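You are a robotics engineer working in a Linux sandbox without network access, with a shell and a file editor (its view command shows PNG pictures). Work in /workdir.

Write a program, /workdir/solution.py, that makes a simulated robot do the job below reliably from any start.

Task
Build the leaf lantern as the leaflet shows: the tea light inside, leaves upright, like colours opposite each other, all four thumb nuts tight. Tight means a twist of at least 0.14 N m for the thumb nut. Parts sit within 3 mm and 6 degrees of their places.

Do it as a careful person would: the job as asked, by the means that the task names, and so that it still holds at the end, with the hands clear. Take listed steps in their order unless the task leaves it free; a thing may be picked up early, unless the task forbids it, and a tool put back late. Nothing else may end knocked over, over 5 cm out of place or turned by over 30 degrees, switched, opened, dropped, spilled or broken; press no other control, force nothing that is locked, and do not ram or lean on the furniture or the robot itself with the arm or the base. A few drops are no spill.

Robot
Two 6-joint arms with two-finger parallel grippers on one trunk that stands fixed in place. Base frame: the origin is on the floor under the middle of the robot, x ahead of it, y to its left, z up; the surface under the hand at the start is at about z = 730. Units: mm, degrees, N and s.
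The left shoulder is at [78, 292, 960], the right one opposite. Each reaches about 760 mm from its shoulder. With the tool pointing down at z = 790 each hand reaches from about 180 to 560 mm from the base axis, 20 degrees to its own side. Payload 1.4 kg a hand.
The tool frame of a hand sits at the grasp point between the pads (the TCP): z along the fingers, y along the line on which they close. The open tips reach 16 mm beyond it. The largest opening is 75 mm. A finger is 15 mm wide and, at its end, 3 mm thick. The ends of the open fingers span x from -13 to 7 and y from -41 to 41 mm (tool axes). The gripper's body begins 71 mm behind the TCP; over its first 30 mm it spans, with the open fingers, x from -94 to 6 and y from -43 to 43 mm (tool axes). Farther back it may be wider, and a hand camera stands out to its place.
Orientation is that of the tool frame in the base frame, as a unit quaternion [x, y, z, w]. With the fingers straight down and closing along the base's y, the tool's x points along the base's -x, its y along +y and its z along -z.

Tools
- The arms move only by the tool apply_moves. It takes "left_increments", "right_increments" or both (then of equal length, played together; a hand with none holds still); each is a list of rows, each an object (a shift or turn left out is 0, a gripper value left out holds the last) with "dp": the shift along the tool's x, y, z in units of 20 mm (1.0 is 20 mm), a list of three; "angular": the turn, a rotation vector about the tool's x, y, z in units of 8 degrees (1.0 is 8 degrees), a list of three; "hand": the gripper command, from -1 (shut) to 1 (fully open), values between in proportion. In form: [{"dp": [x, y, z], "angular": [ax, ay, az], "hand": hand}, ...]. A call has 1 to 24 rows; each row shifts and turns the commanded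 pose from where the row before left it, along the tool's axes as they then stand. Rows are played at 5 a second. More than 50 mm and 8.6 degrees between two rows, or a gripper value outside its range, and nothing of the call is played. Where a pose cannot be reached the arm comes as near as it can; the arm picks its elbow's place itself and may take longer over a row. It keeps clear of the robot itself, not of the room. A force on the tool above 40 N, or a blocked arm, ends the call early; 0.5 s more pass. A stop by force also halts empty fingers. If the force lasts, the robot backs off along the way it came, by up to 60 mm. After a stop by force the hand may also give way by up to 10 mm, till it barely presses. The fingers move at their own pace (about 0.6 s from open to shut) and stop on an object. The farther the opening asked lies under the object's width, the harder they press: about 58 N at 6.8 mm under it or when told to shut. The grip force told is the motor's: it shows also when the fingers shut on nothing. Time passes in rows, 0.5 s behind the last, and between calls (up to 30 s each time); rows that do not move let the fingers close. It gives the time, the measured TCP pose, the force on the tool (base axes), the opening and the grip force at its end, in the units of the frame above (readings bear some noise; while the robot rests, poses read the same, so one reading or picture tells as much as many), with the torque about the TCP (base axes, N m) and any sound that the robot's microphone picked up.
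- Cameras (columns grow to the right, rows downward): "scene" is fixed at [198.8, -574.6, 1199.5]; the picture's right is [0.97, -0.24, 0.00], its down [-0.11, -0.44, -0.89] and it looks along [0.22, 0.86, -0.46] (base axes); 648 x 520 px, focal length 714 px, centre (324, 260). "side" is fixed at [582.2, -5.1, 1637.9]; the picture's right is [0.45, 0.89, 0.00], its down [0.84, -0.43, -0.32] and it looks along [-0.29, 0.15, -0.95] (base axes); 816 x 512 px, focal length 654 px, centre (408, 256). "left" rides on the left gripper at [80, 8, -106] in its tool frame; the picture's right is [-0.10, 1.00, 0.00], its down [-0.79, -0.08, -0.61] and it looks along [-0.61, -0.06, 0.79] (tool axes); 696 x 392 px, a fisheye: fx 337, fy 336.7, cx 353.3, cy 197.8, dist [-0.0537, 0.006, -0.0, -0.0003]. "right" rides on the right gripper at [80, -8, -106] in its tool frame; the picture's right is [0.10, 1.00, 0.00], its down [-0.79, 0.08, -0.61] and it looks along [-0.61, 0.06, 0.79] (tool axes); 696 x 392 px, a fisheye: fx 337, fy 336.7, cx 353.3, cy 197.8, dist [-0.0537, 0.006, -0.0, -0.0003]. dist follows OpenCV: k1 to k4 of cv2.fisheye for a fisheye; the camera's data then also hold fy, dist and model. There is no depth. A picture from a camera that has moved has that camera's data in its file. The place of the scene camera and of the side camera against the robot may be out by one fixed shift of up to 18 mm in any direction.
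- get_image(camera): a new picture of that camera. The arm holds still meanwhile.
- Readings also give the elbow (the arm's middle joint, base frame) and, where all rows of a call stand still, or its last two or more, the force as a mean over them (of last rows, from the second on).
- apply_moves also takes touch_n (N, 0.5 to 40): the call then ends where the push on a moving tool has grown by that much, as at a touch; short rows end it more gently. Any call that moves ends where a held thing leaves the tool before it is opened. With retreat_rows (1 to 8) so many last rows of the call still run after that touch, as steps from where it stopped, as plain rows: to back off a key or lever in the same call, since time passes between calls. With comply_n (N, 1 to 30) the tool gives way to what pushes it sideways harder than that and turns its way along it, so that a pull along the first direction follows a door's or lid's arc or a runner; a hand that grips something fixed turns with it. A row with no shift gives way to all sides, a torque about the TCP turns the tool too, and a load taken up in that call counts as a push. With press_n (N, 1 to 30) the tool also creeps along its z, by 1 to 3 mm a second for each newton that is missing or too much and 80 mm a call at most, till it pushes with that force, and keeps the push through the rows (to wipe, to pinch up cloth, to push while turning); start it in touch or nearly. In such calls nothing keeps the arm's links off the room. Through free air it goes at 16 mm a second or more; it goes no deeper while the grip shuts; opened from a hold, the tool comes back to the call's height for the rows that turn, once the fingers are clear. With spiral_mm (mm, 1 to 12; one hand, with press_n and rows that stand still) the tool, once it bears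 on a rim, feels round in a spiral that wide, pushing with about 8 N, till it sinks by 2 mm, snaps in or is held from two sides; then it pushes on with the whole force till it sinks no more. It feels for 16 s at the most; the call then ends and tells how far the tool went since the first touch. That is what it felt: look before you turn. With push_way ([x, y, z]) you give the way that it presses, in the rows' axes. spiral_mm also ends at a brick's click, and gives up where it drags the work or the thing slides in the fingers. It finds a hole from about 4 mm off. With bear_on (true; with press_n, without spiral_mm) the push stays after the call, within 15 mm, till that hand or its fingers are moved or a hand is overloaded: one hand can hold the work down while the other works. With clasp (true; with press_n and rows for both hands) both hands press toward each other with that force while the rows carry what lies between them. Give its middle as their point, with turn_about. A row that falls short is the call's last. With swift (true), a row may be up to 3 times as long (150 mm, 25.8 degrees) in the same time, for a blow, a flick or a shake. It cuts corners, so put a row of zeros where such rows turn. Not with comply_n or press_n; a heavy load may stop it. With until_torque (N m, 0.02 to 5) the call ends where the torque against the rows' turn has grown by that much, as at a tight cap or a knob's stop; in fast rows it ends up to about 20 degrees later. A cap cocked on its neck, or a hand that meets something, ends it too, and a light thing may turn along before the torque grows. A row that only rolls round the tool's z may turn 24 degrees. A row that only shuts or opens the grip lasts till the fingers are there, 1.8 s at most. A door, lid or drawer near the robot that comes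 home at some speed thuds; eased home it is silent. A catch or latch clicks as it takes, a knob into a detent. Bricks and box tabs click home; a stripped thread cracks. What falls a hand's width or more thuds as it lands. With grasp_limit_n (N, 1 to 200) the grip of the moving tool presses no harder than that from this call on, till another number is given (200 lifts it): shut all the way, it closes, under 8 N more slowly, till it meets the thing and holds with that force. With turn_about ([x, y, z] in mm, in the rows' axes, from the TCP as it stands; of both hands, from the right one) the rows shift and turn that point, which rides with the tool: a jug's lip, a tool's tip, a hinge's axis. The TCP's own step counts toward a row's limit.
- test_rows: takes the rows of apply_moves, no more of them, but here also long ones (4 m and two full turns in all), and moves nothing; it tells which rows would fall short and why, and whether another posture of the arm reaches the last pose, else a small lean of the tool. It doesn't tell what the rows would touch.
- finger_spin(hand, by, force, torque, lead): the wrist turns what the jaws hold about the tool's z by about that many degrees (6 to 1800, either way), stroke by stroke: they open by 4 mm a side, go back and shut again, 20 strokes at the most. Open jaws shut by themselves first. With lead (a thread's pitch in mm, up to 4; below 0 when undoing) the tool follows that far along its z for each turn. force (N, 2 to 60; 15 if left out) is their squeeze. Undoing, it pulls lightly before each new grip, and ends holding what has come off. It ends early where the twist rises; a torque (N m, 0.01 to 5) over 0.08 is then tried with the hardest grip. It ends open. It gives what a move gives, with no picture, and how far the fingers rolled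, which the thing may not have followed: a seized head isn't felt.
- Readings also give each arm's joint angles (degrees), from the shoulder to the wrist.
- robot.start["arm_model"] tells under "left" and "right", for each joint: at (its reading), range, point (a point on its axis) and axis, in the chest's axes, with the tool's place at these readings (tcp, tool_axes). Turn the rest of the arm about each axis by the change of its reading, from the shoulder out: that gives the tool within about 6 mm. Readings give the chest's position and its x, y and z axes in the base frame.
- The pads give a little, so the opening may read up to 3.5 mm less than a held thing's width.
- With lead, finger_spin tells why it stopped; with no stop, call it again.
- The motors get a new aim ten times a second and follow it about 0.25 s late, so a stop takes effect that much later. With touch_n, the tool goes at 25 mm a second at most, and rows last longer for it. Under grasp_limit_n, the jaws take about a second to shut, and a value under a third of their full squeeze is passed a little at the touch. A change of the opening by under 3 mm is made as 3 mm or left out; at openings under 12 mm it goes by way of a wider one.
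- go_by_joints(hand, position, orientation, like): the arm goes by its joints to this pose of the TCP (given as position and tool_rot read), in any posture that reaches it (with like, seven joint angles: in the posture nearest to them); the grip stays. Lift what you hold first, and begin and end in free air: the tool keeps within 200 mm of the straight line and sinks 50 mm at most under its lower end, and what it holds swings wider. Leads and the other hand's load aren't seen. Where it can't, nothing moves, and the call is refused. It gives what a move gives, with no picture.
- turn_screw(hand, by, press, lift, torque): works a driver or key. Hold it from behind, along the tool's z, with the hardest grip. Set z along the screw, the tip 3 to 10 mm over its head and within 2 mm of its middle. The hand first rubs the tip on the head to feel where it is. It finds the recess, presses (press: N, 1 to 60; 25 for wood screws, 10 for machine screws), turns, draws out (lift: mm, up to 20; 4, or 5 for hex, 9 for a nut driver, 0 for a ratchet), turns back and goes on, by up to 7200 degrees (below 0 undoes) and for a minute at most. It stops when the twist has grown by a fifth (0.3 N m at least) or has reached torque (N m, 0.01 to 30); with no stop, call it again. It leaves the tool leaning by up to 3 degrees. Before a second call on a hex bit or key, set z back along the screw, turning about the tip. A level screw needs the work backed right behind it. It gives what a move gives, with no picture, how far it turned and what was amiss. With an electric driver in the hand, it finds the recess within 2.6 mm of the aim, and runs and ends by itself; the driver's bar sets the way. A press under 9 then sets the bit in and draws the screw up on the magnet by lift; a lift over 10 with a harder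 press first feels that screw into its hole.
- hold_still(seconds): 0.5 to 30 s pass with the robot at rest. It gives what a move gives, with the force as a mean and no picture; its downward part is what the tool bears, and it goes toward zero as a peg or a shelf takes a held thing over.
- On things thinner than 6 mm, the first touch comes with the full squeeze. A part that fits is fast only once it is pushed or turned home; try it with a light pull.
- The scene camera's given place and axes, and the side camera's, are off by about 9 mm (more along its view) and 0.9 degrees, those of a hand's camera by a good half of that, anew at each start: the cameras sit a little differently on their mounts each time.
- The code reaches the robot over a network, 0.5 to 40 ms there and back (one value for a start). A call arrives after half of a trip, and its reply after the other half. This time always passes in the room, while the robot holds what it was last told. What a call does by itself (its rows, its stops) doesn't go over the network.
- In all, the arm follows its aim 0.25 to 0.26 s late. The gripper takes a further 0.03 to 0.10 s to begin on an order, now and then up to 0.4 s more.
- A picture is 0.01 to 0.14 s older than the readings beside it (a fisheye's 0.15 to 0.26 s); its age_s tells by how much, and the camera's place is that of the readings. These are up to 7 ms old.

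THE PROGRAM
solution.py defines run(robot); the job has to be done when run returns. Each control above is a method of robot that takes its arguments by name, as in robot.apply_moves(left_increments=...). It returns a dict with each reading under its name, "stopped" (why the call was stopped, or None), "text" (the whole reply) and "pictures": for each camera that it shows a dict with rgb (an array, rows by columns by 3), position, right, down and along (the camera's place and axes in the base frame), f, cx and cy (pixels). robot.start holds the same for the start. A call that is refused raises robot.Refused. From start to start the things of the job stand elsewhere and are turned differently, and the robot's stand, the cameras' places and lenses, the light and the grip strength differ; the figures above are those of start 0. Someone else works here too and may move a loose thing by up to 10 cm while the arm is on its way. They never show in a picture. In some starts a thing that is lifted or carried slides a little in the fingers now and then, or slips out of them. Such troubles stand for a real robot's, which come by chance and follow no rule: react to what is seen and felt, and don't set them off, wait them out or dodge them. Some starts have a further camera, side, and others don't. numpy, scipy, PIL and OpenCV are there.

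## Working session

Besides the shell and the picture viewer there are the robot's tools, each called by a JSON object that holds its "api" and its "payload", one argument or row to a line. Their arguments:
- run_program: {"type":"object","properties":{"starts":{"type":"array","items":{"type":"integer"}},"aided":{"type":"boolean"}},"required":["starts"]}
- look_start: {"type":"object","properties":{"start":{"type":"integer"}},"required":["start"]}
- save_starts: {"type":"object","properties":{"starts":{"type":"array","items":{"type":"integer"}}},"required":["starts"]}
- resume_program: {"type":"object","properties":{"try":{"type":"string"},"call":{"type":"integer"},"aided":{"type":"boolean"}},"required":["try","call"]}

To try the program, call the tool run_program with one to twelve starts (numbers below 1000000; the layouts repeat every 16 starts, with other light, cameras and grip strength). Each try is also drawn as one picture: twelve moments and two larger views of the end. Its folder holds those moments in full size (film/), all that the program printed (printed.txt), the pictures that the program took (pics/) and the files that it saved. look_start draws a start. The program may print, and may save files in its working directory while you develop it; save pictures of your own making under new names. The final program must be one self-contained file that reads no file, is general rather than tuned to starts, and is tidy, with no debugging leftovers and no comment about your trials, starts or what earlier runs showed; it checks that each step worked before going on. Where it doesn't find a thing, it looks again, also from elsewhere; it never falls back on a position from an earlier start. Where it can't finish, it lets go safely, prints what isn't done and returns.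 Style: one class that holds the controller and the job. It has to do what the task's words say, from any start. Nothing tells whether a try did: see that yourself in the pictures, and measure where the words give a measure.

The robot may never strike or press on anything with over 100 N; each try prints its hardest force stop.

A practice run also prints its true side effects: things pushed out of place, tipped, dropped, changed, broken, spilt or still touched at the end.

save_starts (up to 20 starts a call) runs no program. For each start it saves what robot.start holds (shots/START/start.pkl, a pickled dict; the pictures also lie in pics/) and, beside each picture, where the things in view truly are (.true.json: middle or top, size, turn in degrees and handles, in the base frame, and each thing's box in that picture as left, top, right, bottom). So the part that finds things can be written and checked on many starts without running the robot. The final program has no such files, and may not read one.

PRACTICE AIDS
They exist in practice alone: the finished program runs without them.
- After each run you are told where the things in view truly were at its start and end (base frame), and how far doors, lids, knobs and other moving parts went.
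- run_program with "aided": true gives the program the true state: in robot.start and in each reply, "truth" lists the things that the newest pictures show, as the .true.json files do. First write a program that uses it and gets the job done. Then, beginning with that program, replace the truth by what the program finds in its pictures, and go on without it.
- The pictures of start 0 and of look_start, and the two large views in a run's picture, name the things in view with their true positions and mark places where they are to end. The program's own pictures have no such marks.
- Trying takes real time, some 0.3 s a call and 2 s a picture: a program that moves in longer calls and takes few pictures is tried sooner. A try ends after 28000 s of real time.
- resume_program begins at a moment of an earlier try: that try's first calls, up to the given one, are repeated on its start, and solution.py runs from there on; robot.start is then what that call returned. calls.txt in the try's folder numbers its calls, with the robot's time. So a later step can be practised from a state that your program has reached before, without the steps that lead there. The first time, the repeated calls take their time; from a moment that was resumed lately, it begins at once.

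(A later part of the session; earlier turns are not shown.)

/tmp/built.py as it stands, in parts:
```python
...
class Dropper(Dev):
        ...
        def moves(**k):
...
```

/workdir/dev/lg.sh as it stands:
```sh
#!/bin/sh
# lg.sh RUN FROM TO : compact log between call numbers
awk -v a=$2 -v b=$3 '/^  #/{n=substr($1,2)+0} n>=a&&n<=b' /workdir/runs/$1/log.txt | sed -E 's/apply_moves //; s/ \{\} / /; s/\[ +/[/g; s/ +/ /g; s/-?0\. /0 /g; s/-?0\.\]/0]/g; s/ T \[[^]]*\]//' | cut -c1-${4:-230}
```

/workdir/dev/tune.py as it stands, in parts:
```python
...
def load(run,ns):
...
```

{"api": "run_program", "payload": {
  "starts": [76,79,75,69,70,66,73,64,71,72,74,67]
}}

```text
start 76: the program ran to its end; ended at 1890 s after 1581 calls; force stops 0; side effects: none; picture: runs/033_start76/film.png
truly, at the start (base frame, mm): battery tea light middle [315.0, -1.0, 752.0], turned -65.0 degrees; grooved post middle [450.0, 287.0, 789.0], turned -90.0 degrees; lantern pane middle [493.0, -263.0, 788.0], turned -90.0 degrees; grooved post middle [450.0, 232.0, 789.0], turned -90.0 degrees; lantern pane middle [583.0, -263.0, 788.0], turned -90.0 degrees; grooved post middle [450.0, 177.0, 789.0], turned -90.0 degrees; lantern pane middle [628.0, -263.0, 788.0], turned -90.0 degrees; grooved post middle [450.0, 122.0, 789.0], turned -90.0 degrees; lantern pane middle [538.0, -263.0, 788.0], turned -90.0 degrees; lantern roof middle [633.0, 274.0, 749.0], turned 91.0 degrees; lantern dome middle [370.0, -250.0, 757.0], turned 64.0 degrees; thumb nut middle [397.0, -30.0, 746.0], turned -91.0 degrees; thumb nut middle [437.0, 9.0, 746.0], turned -136.0 degrees; thumb nut middle [455.0, 52.0, 747.0], turned -15.0 degrees; thumb nut middle [470.0, -133.0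, 746.0], turned 7.0 degrees; leaf pane middle [496.0, 458.0, 739.0], turned 0.0 degrees
truly, at the end (base frame, mm): battery tea light middle [555.0, -28.0, 768.0], turned -80.0 degrees; grooved post middle [604.0, -78.0, 801.0], turned -90.0 degrees; lantern pane middle [605.0, -29.0, 800.0], turned -90.0 degrees; grooved post middle [605.0, 22.0, 801.0], turned -90.0 degrees; lantern pane middle [555.0, -78.0, 800.0], turned 0.0 degrees; grooved post middle [505.0, -77.0, 801.0], turned 179.0 degrees; lantern pane middle [505.0, -27.0, 800.0], turned 90.0 degrees; grooved post middle [505.0, 22.0, 801.0], turned -90.0 degrees; lantern pane middle [556.0, 22.0, 800.0], turned -180.0 degrees; lantern roof middle [555.0, -28.0, 862.0], turned 90.0 degrees; lantern dome middle [556.0, -27.0, 882.0], turned 79.0 degrees; thumb nut middle [505.0, -78.0, 863.0], turned 158.0 degrees; thumb nut middle [605.0, 22.0, 863.0], turned -57.0 degrees; thumb nut middle [505.0, 22.0, 863.0], turned -15.0 degrees; thumb nut middle [605.0, -78.0, 863.0], turned -137.0 degrees; leaf pane middle [496.0, 458.0, 739.0], turned 0.0 degrees
survey 32; light 76; clear 159; bring 191; light 191; post3 236; post2 289; post1 333; post0 383; pane0 432; pane1 475; pane2 532; [!589 the pane has not stayed as it was put] pane3 601; roof 637; faste 749; faste 872; faste 1000; faste 1113; faste 1191; faste 1251; faste 1363; faste 1446; faste 1467; faste 1486; faste 1505; faste 1525; [!1548 the right hand did not get there: out of reach] bring 1549; dome 1579; The lantern is built.
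stand 1581; 3512 s real, 159 cpu

start 79: the program ran to its end; ended at 1997 s after 1770 calls; force stops 0; side effects: none; picture: runs/033_start79/film.png
truly, at the start (base frame, mm): battery tea light middle [335.0, -114.0, 755.0], turned 34.0 degrees; grooved post middle [450.0, 287.0, 789.0], turned -90.0 degrees; lantern pane middle [494.0, -263.0, 788.0], turned -90.0 degrees; grooved post middle [450.0, 232.0, 789.0], turned -90.0 degrees; lantern pane middle [584.0, -263.0, 788.0], turned -90.0 degrees; grooved post middle [450.0, 177.0, 789.0], turned -90.0 degrees; lantern pane middle [629.0, -263.0, 788.0], turned -90.0 degrees; grooved post middle [450.0, 122.0, 789.0], turned -90.0 degrees; lantern pane middle [539.0, -263.0, 788.0], turned -90.0 degrees; lantern roof middle [553.0, 216.0, 749.0], turned -4.0 degrees; lantern dome middle [340.0, -202.0, 757.0], turned 87.0 degrees; thumb nut middle [447.0, 53.0, 746.0], turned 48.0 degrees; thumb nut middle [504.0, 79.0, 746.0], turned -101.0 degrees; thumb nut middle [401.0, -27.0, 746.0], turned 118.0 degrees; thumb nut middle [456.0, -47.0, 747.0], turned -17.0 degrees; lantern work board middle [500.0, -28.0, 745.0], turned -90.0 degrees
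truly, at the end (base frame, mm): battery tea light middle [557.0, -28.0, 768.0], turned 36.0 degrees; grooved post middle [606.0, -77.0, 801.0], turned -88.0 degrees; lantern pane middle [606.0, -27.0, 800.0], turned -90.0 degrees; grooved post middle [606.0, 23.0, 801.0], turned -179.0 degrees; lantern pane middle [556.0, -77.0, 800.0], turned 180.0 degrees; grooved post middle [506.0, -76.0, 801.0], turned -90.0 degrees; lantern pane middle [506.0, -27.0, 800.0], turned -90.0 degrees; grooved post middle [506.0, 23.0, 801.0], turned -89.0 degrees; lantern pane middle [556.0, 23.0, 800.0], turned 180.0 degrees; lantern roof middle [556.0, -27.0, 862.0], turned 0.0 degrees; lantern dome middle [557.0, -27.0, 882.0], turned 103.0 degrees; thumb nut middle [506.0, -77.0, 863.0], turned -80.0 degrees; thumb nut middle [506.0, 23.0, 863.0], turned -152.0 degrees; thumb nut middle [606.0, 23.0, 863.0], turned 172.0 degrees; thumb nut middle [606.0, -77.0, 863.0], turned -176.0 degrees; leaf pane middle [496.0, 458.0, 739.0], turned 0.0 degrees
survey 32; light 58; [!113 the thumb nut slipped out of the fingers] clear 123; bring 158; light 158; post3 207; [!244 the left hand does not get the post right down] [!276 the left hand does not get the post right down] [!307 the left hand does not get the post right down] [!349 the left hand does not get the post right down] [!381 the left hand does not get the post in] post2 441; post1 497; post0 545; pane0 595; pane1 641; pane2 691; pane3 747; roof 782; faste 892; [!895 the thumb nut is not where it was] faste 1010; faste 1144; faste 1279; faste 1364; faste 1428; faste 1534; faste 1615; faste 1636; faste 1656; faste 1674; faste 1691; bring 1719; dome 1768; The lantern is built.
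stand 1770; 3900 s real, 185 cpu

start 75: the program ran to its end; ended at 1944 s after 1625 calls; force stops 0; side effects: none; picture: runs/033_start75/film.png
truly, at the start (base frame, mm): battery tea light middle [338.0, -103.0, 755.0], turned -75.0 degrees; grooved post middle [450.0, 237.0, 789.0], turned -90.0 degrees; lantern pane middle [493.0, -313.0, 788.0], turned -90.0 degrees; grooved post middle [450.0, 182.0, 789.0], turned -90.0 degrees; lantern pane middle [583.0, -313.0, 788.0], turned -90.0 degrees; grooved post middle [450.0, 127.0, 789.0], turned -90.0 degrees; lantern pane middle [628.0, -313.0, 788.0], turned -90.0 degrees; grooved post middle [450.0, 72.0, 789.0], turned -90.0 degrees; lantern pane middle [538.0, -313.0, 788.0], turned -90.0 degrees; lantern roof middle [589.0, 133.0, 749.0], turned 79.0 degrees; lantern dome middle [368.0, -420.0, 757.0], turned 42.0 degrees; thumb nut middle [535.0, 22.0, 747.0], turned 38.0 degrees; thumb nut middle [446.0, -28.0, 746.0], turned 57.0 degrees; thumb nut middle [491.0, -189.0, 746.0], turned 121.0 degrees; thumb nut middle [437.0, -128.0, 746.0], turned -28.0 degrees; leaf pane middle [496.0, 408.0, 739.0], turned 0.0 degrees
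truly, at the end (base frame, mm): battery tea light middle [555.0, -79.0, 768.0], turned -76.0 degrees; grooved post middle [604.0, -28.0, 801.0], turned -90.0 degrees; lantern pane middle [604.0, -79.0, 800.0], turned -90.0 degrees; grooved post middle [504.0, -128.0, 801.0], turned -178.0 degrees; lantern pane middle [554.0, -129.0, 800.0], turned 0.0 degrees; grooved post middle [504.0, -29.0, 801.0], turned -90.0 degrees; lantern pane middle [504.0, -79.0, 800.0], turned 90.0 degrees; grooved post middle [604.0, -128.0, 801.0], turned -89.0 degrees; lantern pane middle [555.0, -29.0, 800.0], turned -180.0 degrees; lantern roof middle [554.0, -79.0, 862.0], turned 90.0 degrees; lantern dome middle [555.0, -79.0, 882.0], turned 73.0 degrees; thumb nut middle [504.0, -28.0, 863.0], turned 13.0 degrees; thumb nut middle [604.0, -128.0, 863.0], turned 14.0 degrees; thumb nut middle [604.0, -28.0, 863.0], turned -108.0 degrees; thumb nut middle [504.0, -128.0, 863.0], turned 166.0 degrees; leaf pane middle [496.0, 408.0, 739.0], turned 0.0 degrees
survey 32; light 71; [!83 the thumb nut slipped out of the fingers] clear 156; bring 201; light 201; post0 244; post3 285; post2 329; post1 375; pane0 421; [!431 the right hand did not get there: out of reach] pane1 473; pane2 543; pane3 611; roof 651; faste 756; [!759 the thumb nut is not where it was] faste 876; faste 1012; faste 1135; [!1175 the thumb nut is not on its rod] faste 1244; faste 1296; faste 1405; faste 1487; faste 1506; faste 1523; faste 1542; faste 1561; [!1585 the right hand did not get there: out of reach] bring 1586; dome 1623; The lantern is built.
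stand 1625; 3752 s real, 171 cpu

start 69: the program ran to its end; ended at 1814 s after 1555 calls; force stops 0; side effects: none; picture: runs/033_start69/film.png
truly, at the start (base frame, mm): battery tea light middle [331.0, -211.0, 755.0], turned -70.0 degrees; grooved post middle [450.0, 337.0, 789.0], turned -90.0 degrees; lantern pane middle [493.0, -213.0, 788.0], turned -90.0 degrees; grooved post middle [450.0, 282.0, 789.0], turned -90.0 degrees; lantern pane middle [583.0, -213.0, 788.0], turned -90.0 degrees; grooved post middle [450.0, 227.0, 789.0], turned -90.0 degrees; lantern pane middle [628.0, -213.0, 788.0], turned -90.0 degrees; grooved post middle [450.0, 172.0, 789.0], turned -90.0 degrees; lantern pane middle [538.0, -213.0, 788.0], turned -90.0 degrees; lantern roof middle [607.0, 341.0, 749.0], turned 135.0 degrees; lantern dome middle [332.0, -73.0, 757.0], turned 172.0 degrees; thumb nut middle [469.0, 130.0, 746.0], turned -121.0 degrees; thumb nut middle [470.0, -74.0, 747.0], turned -29.0 degrees; thumb nut middle [396.0, 47.0, 746.0], turned 113.0 degrees; thumb nut middle [441.0, 76.0, 746.0], turned -83.0 degrees; leaf pane middle [496.0, 508.0, 739.0], turned 0.0 degrees
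truly, at the end (base frame, mm): battery tea light middle [557.0, 23.0, 768.0], turned -53.0 degrees; grooved post middle [606.0, 73.0, 801.0], turned -89.0 degrees; lantern pane middle [607.0, 23.0, 800.0], turned -90.0 degrees; grooved post middle [607.0, -27.0, 801.0], turned -89.0 degrees; lantern pane middle [557.0, -28.0, 800.0], turned -180.0 degrees; grooved post middle [506.0, -28.0, 801.0], turned -179.0 degrees; lantern pane middle [506.0, 22.0, 800.0], turned -90.0 degrees; grooved post middle [506.0, 72.0, 801.0], turned -180.0 degrees; lantern pane middle [557.0, 72.0, 800.0], turned 180.0 degrees; lantern roof middle [557.0, 22.0, 862.0], turned 90.0 degrees; lantern dome middle [558.0, 22.0, 882.0], turned 149.0 degrees; thumb nut middle [506.0, -28.0, 863.0], turned 74.0 degrees; thumb nut middle [606.0, -27.0, 863.0], turned 54.0 degrees; thumb nut middle [606.0, 73.0, 863.0], turned -162.0 degrees; thumb nut middle [506.0, 72.0, 863.0], turned -95.0 degrees; leaf pane middle [496.0, 508.0, 739.0], turned 0.0 degrees
survey 32; clear 114; bring 146; light 176; post2 230; post3 277; post1 329; post0 371; pane0 419; pane1 459; pane2 508; pane3 559; roof 587; faste 704; faste 814; faste 945; faste 1063; faste 1154; faste 1213; faste 1317; faste 1393; faste 1415; faste 1435; faste 1459; faste 1481; bring 1507; dome 1551; The lantern is built.
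stand 1555; 3617 s real, 146 cpu

start 70: the program ran to its end; ended at 144 s after 41 calls; force stops 1, the hardest at 46 N; side effects: none; picture: runs/033_start70/film.png
truly, at the start (base frame, mm): battery tea light middle [191.0, 38.0, 755.0], turned -123.0 degrees; grooved post middle [300.0, 287.0, 789.0], turned -90.0 degrees; lantern pane middle [344.0, -263.0, 788.0], turned -90.0 degrees; grooved post middle [300.0, 232.0, 789.0], turned -90.0 degrees; lantern pane middle [434.0, -263.0, 788.0], turned -90.0 degrees; grooved post middle [300.0, 177.0, 789.0], turned -90.0 degrees; lantern pane middle [479.0, -263.0, 788.0], turned -90.0 degrees; grooved post middle [300.0, 122.0, 789.0], turned -90.0 degrees; lantern pane middle [389.0, -263.0, 788.0], turned -90.0 degrees; lantern roof middle [417.0, 218.0, 749.0], turned 92.0 degrees; lantern dome middle [249.0, -386.0, 757.0], turned -15.0 degrees; thumb nut middle [299.0, 58.0, 746.0], turned -121.0 degrees; thumb nut middle [284.0, -33.0, 746.0], turned 175.0 degrees; thumb nut middle [302.0, -87.0, 746.0], turned 162.0 degrees; thumb nut middle [245.0, -35.0, 746.0], turned -118.0 degrees; lantern work board middle [350.0, -28.0, 745.0], turned -90.0 degrees
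truly, at the end (base frame, mm): battery tea light middle [191.0, 38.0, 755.0], turned -123.0 degrees; grooved post middle [300.0, 287.0, 789.0], turned -90.0 degrees; lantern pane middle [344.0, -263.0, 788.0], turned -90.0 degrees; grooved post middle [300.0, 232.0, 789.0], turned -90.0 degrees; lantern pane middle [434.0, -263.0, 788.0], turned -90.0 degrees; grooved post middle [300.0, 177.0, 789.0], turned -90.0 degrees; lantern pane middle [479.0, -263.0, 788.0], turned -90.0 degrees; grooved post middle [300.0, 122.0, 789.0], turned -90.0 degrees; lantern pane middle [389.0, -263.0, 788.0], turned -90.0 degrees; lantern roof middle [417.0, 218.0, 749.0], turned 92.0 degrees; lantern dome middle [249.0, -386.0, 757.0], turned -15.0 degrees; thumb nut middle [299.0, 58.0, 746.0], turned -121.0 degrees; thumb nut middle [284.0, -33.0, 746.0], turned 175.0 degrees; thumb nut middle [302.0, -87.0, 746.0], turned 162.0 degrees; thumb nut middle [245.0, -35.0, 746.0], turned -118.0 degrees; leaf pane middle [346.0, 458.0, 739.0], turned 0.0 degrees
survey 32; [!37 the right hand did not get there: stopped in row 2 (right hand): the f] [!38 no hand can take the tea light from where it has fallen] [!39 no hand can take the tea light from where it has fallen] [!39 no hand can take the tea light from where it has fallen] [!39 no hand can take the tea light from where it has fallen] [!39 no hand can take the tea light from where it has fallen] [!39 no hand can take the tea light from where it has fallen] [!39 no hand can take the tea light from where it has fallen] The lantern is not finished: the tea light and all after that are not done, because no hand can take the tea light from where it has fallen.
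stand 41; 407 s real, 102 cpu

start 66: the program ran to its end; ended at 1902 s after 1591 calls; force stops 0; side effects: none; picture: runs/033_start66/film.png
truly, at the start (base frame, mm): battery tea light middle [407.0, -220.0, 755.0], turned -16.0 degrees; grooved post middle [400.0, 287.0, 789.0], turned -90.0 degrees; lantern pane middle [447.0, -263.0, 788.0], turned -90.0 degrees; grooved post middle [400.0, 232.0, 789.0], turned -90.0 degrees; lantern pane middle [533.0, -263.0, 788.0], turned -90.0 degrees; grooved post middle [400.0, 177.0, 789.0], turned -90.0 degrees; lantern pane middle [578.0, -263.0, 788.0], turned -90.0 degrees; grooved post middle [400.0, 122.0, 789.0], turned -90.0 degrees; lantern pane middle [489.0, -263.0, 788.0], turned -90.0 degrees; lantern roof middle [565.0, 254.0, 749.0], turned -175.0 degrees; lantern dome middle [495.0, -162.0, 757.0], turned -141.0 degrees; thumb nut middle [487.0, 69.0, 747.0], turned -90.0 degrees; thumb nut middle [345.0, -3.0, 746.0], turned -90.0 degrees; thumb nut middle [405.0, -106.0, 747.0], turned 169.0 degrees; thumb nut middle [347.0, -45.0, 746.0], turned -137.0 degrees; leaf pane middle [446.0, 458.0, 739.0], turned 0.0 degrees
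truly, at the end (base frame, mm): battery tea light middle [504.0, -29.0, 768.0], turned 33.0 degrees; grooved post middle [555.0, 21.0, 801.0], turned -90.0 degrees; lantern pane middle [554.0, -29.0, 800.0], turned -90.0 degrees; grooved post middle [454.0, -78.0, 801.0], turned -179.0 degrees; lantern pane middle [505.0, -79.0, 800.0], turned 179.0 degrees; grooved post middle [455.0, 21.0, 801.0], turned -91.0 degrees; lantern pane middle [454.0, -29.0, 800.0], turned -90.0 degrees; grooved post middle [555.0, -79.0, 801.0], turned -180.0 degrees; lantern pane middle [505.0, 21.0, 800.0], turned -180.0 degrees; lantern roof middle [505.0, -29.0, 862.0], turned 180.0 degrees; lantern dome middle [505.0, -30.0, 882.0], turned -123.0 degrees; thumb nut middle [454.0, 22.0, 863.0], turned -153.0 degrees; thumb nut middle [554.0, 22.0, 863.0], turned 95.0 degrees; thumb nut middle [554.0, -79.0, 863.0], turned -36.0 degrees; thumb nut middle [454.0, -79.0, 863.0], turned 72.0 degrees; leaf pane middle [446.0, 458.0, 739.0], turned 0.0 degrees
survey 32; light 66; clear 130; bring 159; light 159; post0 211; post3 264; post2 306; post1 351; pane0 398; pane1 445; pane2 494; pane3 536; roof 579; faste 686; faste 807; faste 932; [!942 the thumb nut slipped out of the fingers] faste 1057; faste 1141; faste 1200; faste 1331; faste 1445; faste 1465; faste 1485; faste 1502; faste 1519; bring 1545; dome 1589; The lantern is built.
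stand 1591; 3688 s real, 160 cpu

start 73: the program ran to its end; ended at 1892 s after 1734 calls; force stops 0; side effects: none; picture: runs/033_start73/film.png
truly, at the start (base frame, mm): battery tea light middle [456.0, -70.0, 755.0], turned 114.0 degrees; grooved post middle [350.0, 387.0, 789.0], turned -90.0 degrees; lantern pane middle [393.0, -163.0, 788.0], turned -90.0 degrees; grooved post middle [350.0, 332.0, 789.0], turned -90.0 degrees; lantern pane middle [483.0, -163.0, 788.0], turned -90.0 degrees; grooved post middle [350.0, 277.0, 789.0], turned -90.0 degrees; lantern pane middle [528.0, -163.0, 788.0], turned -90.0 degrees; grooved post middle [350.0, 222.0, 789.0], turned -90.0 degrees; lantern pane middle [438.0, -163.0, 788.0], turned -90.0 degrees; lantern roof middle [498.0, 319.0, 749.0], turned 77.0 degrees; lantern dome middle [293.0, -167.0, 757.0], turned -25.0 degrees; thumb nut middle [324.0, 186.0, 746.0], turned -169.0 degrees; thumb nut middle [336.0, -13.0, 746.0], turned 148.0 degrees; thumb nut middle [374.0, 178.0, 746.0], turned 153.0 degrees; thumb nut middle [343.0, 76.0, 746.0], turned 82.0 degrees; lantern work board middle [400.0, 72.0, 745.0], turned -90.0 degrees
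truly, at the end (base frame, mm): battery tea light middle [457.0, 70.0, 768.0], turned 115.0 degrees; grooved post middle [407.0, 121.0, 801.0], turned 180.0 degrees; lantern pane middle [507.0, 71.0, 800.0], turned -90.0 degrees; grooved post middle [506.0, 121.0, 801.0], turned -89.0 degrees; lantern pane middle [457.0, 21.0, 800.0], turned 180.0 degrees; grooved post middle [507.0, 21.0, 801.0], turned -180.0 degrees; lantern pane middle [407.0, 71.0, 800.0], turned -90.0 degrees; grooved post middle [406.0, 21.0, 801.0], turned 180.0 degrees; lantern pane middle [456.0, 120.0, 800.0], turned -180.0 degrees; lantern roof middle [457.0, 71.0, 862.0], turned 0.0 degrees; lantern dome middle [457.0, 71.0, 882.0], turned -40.0 degrees; thumb nut middle [406.0, 21.0, 863.0], turned -75.0 degrees; thumb nut middle [506.0, 21.0, 863.0], turned -122.0 degrees; thumb nut middle [406.0, 121.0, 863.0], turned 84.0 degrees; thumb nut middle [506.0, 121.0, 863.0], turned 118.0 degrees; leaf pane middle [396.0, 558.0, 739.0], turned 0.0 degrees
survey 32; light 71; clear 91; bring 118; light 118; post1 166; post2 223; post0 276; post3 328; [!443 the right hand does not get the pane in] [!546 the right hand does not get the pane in] pane0 608; pane1 648; pane2 693; [!736 the right hand does not get the pane right down] [!766 the pane has not stayed as it was put] pane3 777; roof 808; faste 914; faste 1034; faste 1144; faste 1263; faste 1345; faste 1405; faste 1508; faste 1591; faste 1610; faste 1627; faste 1647; faste 1672; bring 1698; dome 1731; The lantern is built.
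stand 1734; 3765 s real, 168 cpu

start 64: the program ran to its end; ended at 1772 s after 1478 calls; force stops 0; side effects: none; picture: runs/033_start64/film.png
truly, at the start (base frame, mm): battery tea light middle [293.0, -74.0, 755.0], turned 100.0 degrees; grooved post middle [300.0, 437.0, 789.0], turned -90.0 degrees; lantern pane middle [343.0, -113.0, 788.0], turned -90.0 degrees; grooved post middle [300.0, 382.0, 789.0], turned -90.0 degrees; lantern pane middle [433.0, -113.0, 788.0], turned -90.0 degrees; grooved post middle [300.0, 327.0, 789.0], turned -90.0 degrees; lantern pane middle [478.0, -113.0, 788.0], turned -90.0 degrees; grooved post middle [300.0, 272.0, 789.0], turned -90.0 degrees; lantern pane middle [388.0, -113.0, 788.0], turned -90.0 degrees; lantern roof middle [422.0, 301.0, 750.0], turned 138.0 degrees; lantern dome middle [190.0, 109.0, 757.0], turned 77.0 degrees; thumb nut middle [251.0, 66.0, 746.0], turned -65.0 degrees; thumb nut middle [290.0, 24.0, 746.0], turned 5.0 degrees; thumb nut middle [288.0, 148.0, 746.0], turned 158.0 degrees; thumb nut middle [293.0, 106.0, 746.0], turned -101.0 degrees; lantern work board middle [350.0, 122.0, 745.0], turned -90.0 degrees
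truly, at the end (base frame, mm): battery tea light middle [405.0, 123.0, 768.0], turned -12.0 degrees; grooved post middle [456.0, 73.0, 801.0], turned 179.0 degrees; lantern pane middle [457.0, 123.0, 800.0], turned -90.0 degrees; grooved post middle [357.0, 173.0, 801.0], turned -91.0 degrees; lantern pane middle [407.0, 73.0, 800.0], turned -180.0 degrees; grooved post middle [356.0, 73.0, 801.0], turned -180.0 degrees; lantern pane middle [357.0, 123.0, 800.0], turned -90.0 degrees; grooved post middle [456.0, 173.0, 801.0], turned -89.0 degrees; lantern pane middle [406.0, 172.0, 800.0], turned 180.0 degrees; lantern roof middle [407.0, 122.0, 862.0], turned 90.0 degrees; lantern dome middle [406.0, 123.0, 882.0], turned -13.0 degrees; thumb nut middle [356.0, 173.0, 863.0], turned -76.0 degrees; thumb nut middle [456.0, 73.0, 863.0], turned 99.0 degrees; thumb nut middle [456.0, 173.0, 863.0], turned 172.0 degrees; thumb nut middle [356.0, 73.0, 863.0], turned 77.0 degrees; leaf pane middle [346.0, 608.0, 739.0], turned 0.0 degrees
survey 32; clear 71; bring 97; light 136; post3 180; post0 218; post1 273; post2 322; pane0 379; pane1 438; pane2 477; pane3 517; roof 548; faste 660; faste 770; faste 892; faste 1003; faste 1091; faste 1149; faste 1252; faste 1331; faste 1351; faste 1370; faste 1390; faste 1407; bring 1435; [!1437 the left hand did not get there: out of reach] [!1440 the left hand did not get there: out of reach] dome 1475; The lantern is built.
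stand 1478; 3509 s real, 157 cpu

start 71: the program ran to its end; ended at 1858 s after 1466 calls; force stops 0; side effects: none; picture: runs/033_start71/film.png
truly, at the start (base frame, mm): battery tea light middle [294.0, -141.0, 755.0], turned 67.0 degrees; grooved post middle [300.0, 437.0, 789.0], turned -90.0 degrees; lantern pane middle [343.0, -113.0, 788.0], turned -90.0 degrees; grooved post middle [300.0, 382.0, 789.0], turned -90.0 degrees; lantern pane middle [433.0, -113.0, 788.0], turned -90.0 degrees; grooved post middle [300.0, 327.0, 789.0], turned -90.0 degrees; lantern pane middle [478.0, -113.0, 788.0], turned -90.0 degrees; grooved post middle [300.0, 272.0, 789.0], turned -90.0 degrees; lantern pane middle [388.0, -113.0, 788.0], turned -90.0 degrees; lantern roof middle [412.0, 385.0, 749.0], turned 170.0 degrees; lantern dome middle [476.0, -3.0, 757.0], turned 88.0 degrees; thumb nut middle [246.0, 154.0, 746.0], turned 163.0 degrees; thumb nut middle [286.0, 173.0, 746.0], turned -87.0 degrees; thumb nut middle [353.0, 229.0, 746.0], turned 45.0 degrees; thumb nut middle [293.0, 35.0, 746.0], turned -132.0 degrees; lantern base middle [405.0, 122.0, 803.0], turned -90.0 degrees
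truly, at the end (base frame, mm): battery tea light middle [407.0, 121.0, 768.0], turned -27.0 degrees; grooved post middle [456.0, 72.0, 801.0], turned 91.0 degrees; lantern pane middle [457.0, 121.0, 800.0], turned -90.0 degrees; grooved post middle [357.0, 171.0, 801.0], turned -90.0 degrees; lantern pane middle [407.0, 71.0, 800.0], turned -180.0 degrees; grooved post middle [357.0, 71.0, 801.0], turned 180.0 degrees; lantern pane middle [357.0, 121.0, 800.0], turned -90.0 degrees; grooved post middle [457.0, 171.0, 801.0], turned -90.0 degrees; lantern pane middle [407.0, 171.0, 800.0], turned -179.0 degrees; lantern roof middle [407.0, 121.0, 862.0], turned 90.0 degrees; lantern dome middle [406.0, 122.0, 882.0], turned 179.0 degrees; thumb nut middle [357.0, 71.0, 863.0], turned 13.0 degrees; thumb nut middle [356.0, 171.0, 863.0], turned -156.0 degrees; thumb nut middle [456.0, 172.0, 863.0], turned 120.0 degrees; thumb nut middle [457.0, 72.0, 863.0], turned -22.0 degrees; leaf pane middle [346.0, 608.0, 739.0], turned 0.0 degrees
survey 32; clear 72; bring 99; light 146; post3 201; post0 252; post1 302; post2 344; pane0 389; [!432 the pane has not stayed as it was put] pane1 444; pane2 492; pane3 536; roof 571; faste 685; faste 793; faste 897; [!1001 the thumb nut is not on its rod] faste 1028; faste 1103; faste 1159; faste 1260; faste 1335; faste 1353; faste 1372; faste 1394; faste 1411; bring 1435; dome 1464; The lantern is built.
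stand 1466; 3494 s real, 172 cpu

start 72: the program ran to its end; ended at 1752 s after 1487 calls; force stops 0; side effects: none; picture: runs/033_start72/film.png
truly, at the start (base frame, mm): battery tea light middle [438.0, -95.0, 755.0], turned -173.0 degrees; grooved post middle [400.0, 337.0, 789.0], turned -90.0 degrees; lantern pane middle [443.0, -213.0, 788.0], turned -90.0 degrees; grooved post middle [400.0, 282.0, 789.0], turned -90.0 degrees; lantern pane middle [533.0, -213.0, 788.0], turned -90.0 degrees; grooved post middle [400.0, 227.0, 789.0], turned -90.0 degrees; lantern pane middle [578.0, -213.0, 788.0], turned -90.0 degrees; grooved post middle [400.0, 172.0, 789.0], turned -90.0 degrees; lantern pane middle [488.0, -213.0, 788.0], turned -90.0 degrees; lantern roof middle [555.0, 251.0, 749.0], turned -112.0 degrees; lantern dome middle [399.0, -246.0, 757.0], turned 93.0 degrees; thumb nut middle [411.0, 33.0, 747.0], turned 124.0 degrees; thumb nut middle [388.0, 115.0, 746.0], turned 154.0 degrees; thumb nut middle [375.0, -39.0, 746.0], turned 6.0 degrees; thumb nut middle [345.0, 111.0, 746.0], turned -52.0 degrees; lantern work board middle [450.0, 22.0, 745.0], turned -90.0 degrees
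truly, at the end (base frame, mm): battery tea light middle [506.0, 23.0, 768.0], turned -144.0 degrees; grooved post middle [556.0, 72.0, 801.0], turned -90.0 degrees; lantern pane middle [555.0, 22.0, 800.0], turned -91.0 degrees; grooved post middle [555.0, -28.0, 801.0], turned -179.0 degrees; lantern pane middle [505.0, -28.0, 800.0], turned 180.0 degrees; grooved post middle [456.0, -28.0, 801.0], turned -180.0 degrees; lantern pane middle [456.0, 22.0, 800.0], turned -90.0 degrees; grooved post middle [456.0, 72.0, 801.0], turned 179.0 degrees; lantern pane middle [506.0, 72.0, 800.0], turned 180.0 degrees; lantern roof middle [506.0, 22.0, 862.0], turned 180.0 degrees; lantern dome middle [507.0, 22.0, 882.0], turned 123.0 degrees; thumb nut middle [456.0, -28.0, 863.0], turned -13.0 degrees; thumb nut middle [456.0, 72.0, 863.0], turned 85.0 degrees; thumb nut middle [556.0, -28.0, 863.0], turned 160.0 degrees; thumb nut middle [556.0, 72.0, 863.0], turned 21.0 degrees; leaf pane middle [446.0, 508.0, 739.0], turned 0.0 degrees
survey 32; light 71; clear 117; bring 147; light 147; post2 192; post3 236; post1 288; post0 336; pane0 377; pane1 426; pane2 469; pane3 509; roof 545; faste 654; faste 772; faste 884; faste 992; faste 1077; faste 1135; faste 1246; faste 1329; faste 1353; faste 1372; faste 1391; faste 1411; bring 1442; dome 1483; The lantern is built.
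stand 1487; 3578 s real, 156 cpu

start 74: the program ran to its end; ended at 910 s after 667 calls; force stops 0; side effects: none; picture: runs/033_start74/film.png
truly, at the start (base frame, mm): battery tea light middle [263.0, 159.0, 752.0], turned 131.0 degrees; grooved post middle [400.0, 437.0, 789.0], turned -90.0 degrees; lantern pane middle [443.0, -113.0, 788.0], turned -90.0 degrees; grooved post middle [400.0, 382.0, 789.0], turned -90.0 degrees; lantern pane middle [533.0, -113.0, 788.0], turned -90.0 degrees; grooved post middle [400.0, 327.0, 789.0], turned -90.0 degrees; lantern pane middle [578.0, -113.0, 788.0], turned -90.0 degrees; grooved post middle [400.0, 272.0, 789.0], turned -90.0 degrees; lantern pane middle [488.0, -113.0, 788.0], turned -90.0 degrees; lantern roof middle [553.0, 369.0, 749.0], turned -105.0 degrees; lantern dome middle [530.0, -219.0, 757.0], turned -69.0 degrees; thumb nut middle [411.0, 109.0, 747.0], turned -42.0 degrees; thumb nut middle [361.0, 175.0, 746.0], turned -80.0 degrees; thumb nut middle [345.0, 92.0, 746.0], turned -90.0 degrees; thumb nut middle [406.0, 38.0, 747.0], turned -46.0 degrees; leaf pane middle [446.0, 608.0, 739.0], turned 0.0 degrees
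truly, at the end (base frame, mm): battery tea light middle [399.0, 19.0, 768.0], turned 161.0 degrees; grooved post middle [342.0, 60.0, 800.0], turned -81.0 degrees; lantern pane middle [446.0, -112.0, 804.0], turned -91.0 degrees; grooved post middle [356.0, -39.0, 800.0], turned -172.0 degrees; lantern pane middle [534.0, -113.0, 788.0], turned -90.0 degrees; grooved post middle [456.0, -24.0, 802.0], turned -85.0 degrees; lantern pane middle [579.0, -113.0, 788.0], turned -90.0 degrees; grooved post middle [441.0, 75.0, 802.0], turned 5.0 degrees; lantern pane middle [489.0, -113.0, 788.0], turned -90.0 degrees; lantern roof middle [553.0, 369.0, 749.0], turned -105.0 degrees; lantern dome middle [530.0, -219.0, 757.0], turned -69.0 degrees; thumb nut middle [315.0, -103.0, 746.0], turned 18.0 degrees; thumb nut middle [361.0, 175.0, 746.0], turned -80.0 degrees; thumb nut middle [297.0, 171.0, 746.0], turned -95.0 degrees; thumb nut middle [329.0, 138.0, 746.0], turned -47.0 degrees; leaf pane middle [446.0, 608.0, 739.0], turned 0.0 degrees
survey 32; light 72; clear 132; bring 164; light 164; post1 218; post0 260; post2 303; post3 361; [!405 the right hand does not get the pane right down] [!423 the right hand does not get the pane right down] [!457 the right hand does not get the pane right down] [!468 the right hand does not get the pane right down] [!491 the pane is not where it was] [!549 the pane is nowhere to be seen] [!607 the pane is nowhere to be seen] [!665 the pane is nowhere to be seen] The lantern is not finished: the panes and all after that are not done, because the pane is nowhere to be seen.
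stand 667; 1419 s real, 310 cpu

start 67: the program ran to its end; ended at 1751 s after 1460 calls; force stops 0; side effects: none; picture: runs/033_start67/film.png
truly, at the start (base frame, mm): battery tea light middle [228.0, -44.0, 755.0], turned 154.0 degrees; grooved post middle [350.0, 337.0, 789.0], turned -90.0 degrees; lantern pane middle [394.0, -213.0, 788.0], turned -90.0 degrees; grooved post middle [350.0, 282.0, 789.0], turned -90.0 degrees; lantern pane middle [484.0, -213.0, 788.0], turned -90.0 degrees; grooved post middle [350.0, 227.0, 789.0], turned -90.0 degrees; lantern pane middle [529.0, -213.0, 788.0], turned -90.0 degrees; grooved post middle [350.0, 172.0, 789.0], turned -90.0 degrees; lantern pane middle [439.0, -213.0, 788.0], turned -90.0 degrees; lantern roof middle [534.0, 322.0, 749.0], turned -93.0 degrees; lantern dome middle [332.0, -302.0, 757.0], turned 10.0 degrees; thumb nut middle [329.0, 131.0, 746.0], turned 95.0 degrees; thumb nut middle [347.0, -85.0, 746.0], turned -145.0 degrees; thumb nut middle [295.0, -8.0, 746.0], turned -90.0 degrees; thumb nut middle [295.0, -63.0, 746.0], turned -90.0 degrees; lantern work board middle [400.0, 22.0, 745.0], turned -90.0 degrees
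truly, at the end (base frame, mm): battery tea light middle [457.0, 24.0, 768.0], turned 99.0 degrees; grooved post middle [506.0, -27.0, 801.0], turned 180.0 degrees; lantern pane middle [507.0, 22.0, 800.0], turned -91.0 degrees; grooved post middle [507.0, 73.0, 801.0], turned -89.0 degrees; lantern pane middle [457.0, -27.0, 800.0], turned 180.0 degrees; grooved post middle [406.0, -27.0, 801.0], turned 179.0 degrees; lantern pane middle [407.0, 24.0, 800.0], turned -90.0 degrees; grooved post middle [407.0, 73.0, 801.0], turned 180.0 degrees; lantern pane middle [457.0, 72.0, 800.0], turned 180.0 degrees; lantern roof middle [457.0, 22.0, 862.0], turned 180.0 degrees; lantern dome middle [457.0, 23.0, 882.0], turned 54.0 degrees; thumb nut middle [407.0, 73.0, 863.0], turned 79.0 degrees; thumb nut middle [506.0, -27.0, 863.0], turned 63.0 degrees; thumb nut middle [507.0, 73.0, 863.0], turned 83.0 degrees; thumb nut middle [406.0, -27.0, 863.0], turned -94.0 degrees; leaf pane middle [396.0, 508.0, 739.0], turned 0.0 degrees
survey 32; light 76; clear 96; bring 119; light 119; post3 168; post2 217; post1 263; post0 311; pane0 358; pane1 405; pane2 450; pane3 492; roof 527; faste 633; [!636 the thumb nut is not where it was] faste 748; faste 891; faste 1006; faste 1086; faste 1139; faste 1244; faste 1322; faste 1340; faste 1356; faste 1377; faste 1395; bring 1428; dome 1457; The lantern is built.
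stand 1460; 3378 s real, 154 cpu
```

```bash
cd /workdir; cp -r src src_033; sh dev/lg.sh 033_start70 32 39 260 | grep -v '^<< plan_a\|^<< plan ' | head -40; grep '<< plan ' runs/033_start70/log.txt | head -30 | tail -3 | cut -c1-300
```

```text
 #32 right 12 t 53.3 w 75.0 F [1.1, -0.9, -0.7] 
<< locate roof True 14.6s
<< locate dome True 3.7s
<< locate light True 4.4s
<< locate nut0 True 3.1s
<< locate nut1 True 3.9s
<< locate nut2 True 5.5s
<< locate nut3 True 7.4s
 look [(None, 4), (None, 6), (None, 8), (None, 10), (None, 12), (None, 14), (None, 16), (None, 19), (None, 21), (None, 23), (None, 25), (None, 27), (None, 29), (None, 31)] board 0.97 | base 0.93/3071 [0.06 -0.01 0.02 0 0 -0.03] | post0 0.86/341 [0.05 0.02 0 -0
missing [] red {'pane3', 'pane0'} left <[-59.04 441.71 230.37] z[-0.05 -0.01 -1. ] yaw -177>; right <[-61.66 -393.67 230.19] z[0.01 -0.03 -1. ] yaw -180>; board <[0 0 0] z[0 0 1.] yaw 0>; room <[0 0 0] z[0 0 1.] yaw 0>; platform <[-339.77 30.7 -743.15] z[-0.02
== MARK 32 survey t=53
<< choose_site <[55.06 -0.01 1.02] z[0 0 1.] yaw -0> 111.2s
>> clear_site
>> set_aside light
>> pick right light <[3.38 0.91 22.61] z[-0.48 -0.13 -0.87] yaw -165>
>> travel right <[-155.81 66.74 67.75] z[-0.49 -0.08 -0.87] yaw -172> 52
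 #33 right 24 t 88.7 w 52.0 F [-0.8, 0.3, -0.8] 
 #34 right 24 t 94.1 w 52.0 F [-2.9, -3.1, -0.4] 
 #35 right 5 t 95.6 w 52.0 F [2.5, -3.8, 29.9] 
<< follow_board True 0.2s
 look [('right', 36)] board 0.89 right [-4.8 0.83 -2.89 -0.13 -0.09 0.33] | light 0.98/47 [-0.03 -3.43 -7.8 1.16 0.18 3.39] | base 0.67/68 [-2.51 -0.09 0 0 0 -0.52]
 #37 right 3 t 96.6 w 52.0 F [0.0, -2.6, 12.5] stopped in row 2 (right hand): the force on the tool passed its limit at 46 N (the readings are from after the stop); the commanded pose is now the measured one {'stops so far': '1, the hardest at 46 N'}
>> bar right <[-156.14 62.93 35.22] z[-0.49 -0.09 -0.87] yaw -168> did not get there: stopped in row 2 (right hand): the force on the tool passed i
!! TROUBLE 37 the right hand did not get there: stopped in row 2 (right hand): the force on the tool passed its limit at 46 N (the readings are from after the stop); the commanded pose is now the measured one
>> recover
>> back_off left
>> back_off right
 #38 right 2 t 97.5 w 52.0 F [0.8, -0.1, -0.3] {'stops so far': '1, the hardest at 46 N'}
>> clear_site
>> set_aside light
>> take_fallen light
!! TROUBLE 38 no hand can take the tea light from where it has fallen
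>> recover
>> back_off left
>> back_off right
 #39 right 2 t 106.3 w 52.0 F [-0.1, 0.3, -1.0] {'stops so far': '1, the hardest at 46 N'}
>> clear_site
>> set_aside light
>> take_fallen light
!! TROUBLE 39 no hand can take the tea light from where it has fallen
<< plan light {cost=inf hand=None} 1.1s
<< plan light {cost=26.30 name=light hand=right grip=<[ 3.38  0.91 22.61] z[-0.48 -0.13 -0.87] yaw -165> end=<[-144.7   86.3    0. ] z[0. 0. 1.] yaw -7> goal=<[-141.22   85.89   22.61] z[-0.5   0.06 -0.87] yaw 173>} 1.1s
<< plan light {cost=inf hand=None} 1.1s
```

```bash
cd /workdir; ls runs/033_start70/film; python - <<'E'
import cv2,glob,numpy as np
f=sorted(glob.glob('runs/033_start70/film/*.png'))
print([ (x[-10:],cv2.imread(x).shape) for x in f[6:9]])
p=sorted(glob.glob('runs/033_start70/pics/*.png')); print(p[-2:])
E
grep -n "stopped\|#3[345]" runs/033_start70/log.txt | cut -c1-200 | head; cat runs/033_start70/calls.txt | sed -n 33,38p; python - <<'E'
import pickle,numpy as np
np.set_printoptions(suppress=True,precision=1,linewidth=200)
f=open('/workdir/runs/033_start70/moves.pkl','rb')
while True:
    try: m=pickle.load(f)
    except EOFError: break
    if m[0]>=33: print(m[0],'aim',m[4][:3,3],m[4][:3,2]*10,'read',m[5][:3,3],m[5][:3,2]*10,m[6],m[7])
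E
```

```text
00_0s.png
01_7s.png
02_15s.png
03_29s.png
04_34s.png
05_41s.png
06_53s.png
07_89s.png
08_94s.png
09_106s.png
10_142s.png
11_144s.png
[('06_53s.png', (400, 640, 3)), ('07_89s.png', (400, 640, 3)), ('08_94s.png', (400, 640, 3))]
['runs/033_start70/pics/036_right.png', 'runs/033_start70/pics/044_right.png']
71:  #33 apply_moves right 24 {} t 88.7 w 52.0 F [-0.8, 0.3, -0.8] T [-0.05, -0.01, 0.0]  
72:  #34 apply_moves right 24 {} t 94.1 w 52.0 F [-2.9, -3.1, -0.4] T [-0.02, -0.06, 0.01]  
73:  #35 apply_moves right 5 {} t 95.6 w 52.0 F [2.5, -3.8, 29.9] T [1.82, -3.08, -0.56]  
76:  #37 apply_moves right 3 {} t 96.6 w 52.0 F [0.0, -2.6, 12.5] T [0.73, -1.17, -0.22] stopped in row 2 (right hand): the force on the tool passed its limit at 46 N (the readings are from after the 
77:>> bar right <[-156.14   62.93   35.22] z[-0.49 -0.09 -0.87] yaw -168> did not get there: stopped in row 2 (right hand): the force on the tool passed i
78:!! TROUBLE 37 the right hand did not get there: stopped in row 2 (right hand): the force on the tool passed its limit at 46 N (the readings are from after the stop); the commanded pose is now the m
33 88.7 s apply_moves
34 94.1 s apply_moves
35 95.6 s apply_moves
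36 95.6 s get_image
37 96.6 s apply_moves
38 97.5 s apply_moves
35 aim [193.7  36.6 813.9] [-5.3 -0.6 -8.5] read [195.6  51.3 832.3] [-5.4  0.3 -8.4] [2.5, -3.8, 29.9] [53.5, 53.7, 0.0, 73.0, 72.8, 63.0, 38.9]
37 aim [196.7  56.4 839.8] [-5.5  0.8 -8.3] read [196.7  56.4 839.8] [-5.5  0.8 -8.3] [0.0, -2.6, 12.5] [53.2, 52.9, 0.0, 72.8, 72.3, 60.8, 36.5]
38 aim [196.9  56.3 854.8] [-5.5  0.8 -8.3] read [194.9  52.3 844.9] [-5.5  0.4 -8.3] [0.8, -0.1, -0.3] [53.4, 52.5, 0.0, 72.2, 74.6, 62.1, 37.5]
39 aim [195.1  52.2 859.9] [-5.5  0.4 -8.3] read [194.9  51.9 860.1] [-5.5  0.4 -8.3] [-0.1, 0.3, -1.0] [53.4, 51.3, 0.0, 70.9, 77.2, 62.2, 37.7]
41 aim [ 290. -420.  970.] [ -0.   0. -10.] read [ 291.  -419.4  973.7] [  0.1  -0.  -10. ] [-0.3, 0.3, 0.8] [-23.5, 5.6, 0.0, 100.0, 73.9, 90.0, -23.3]
```

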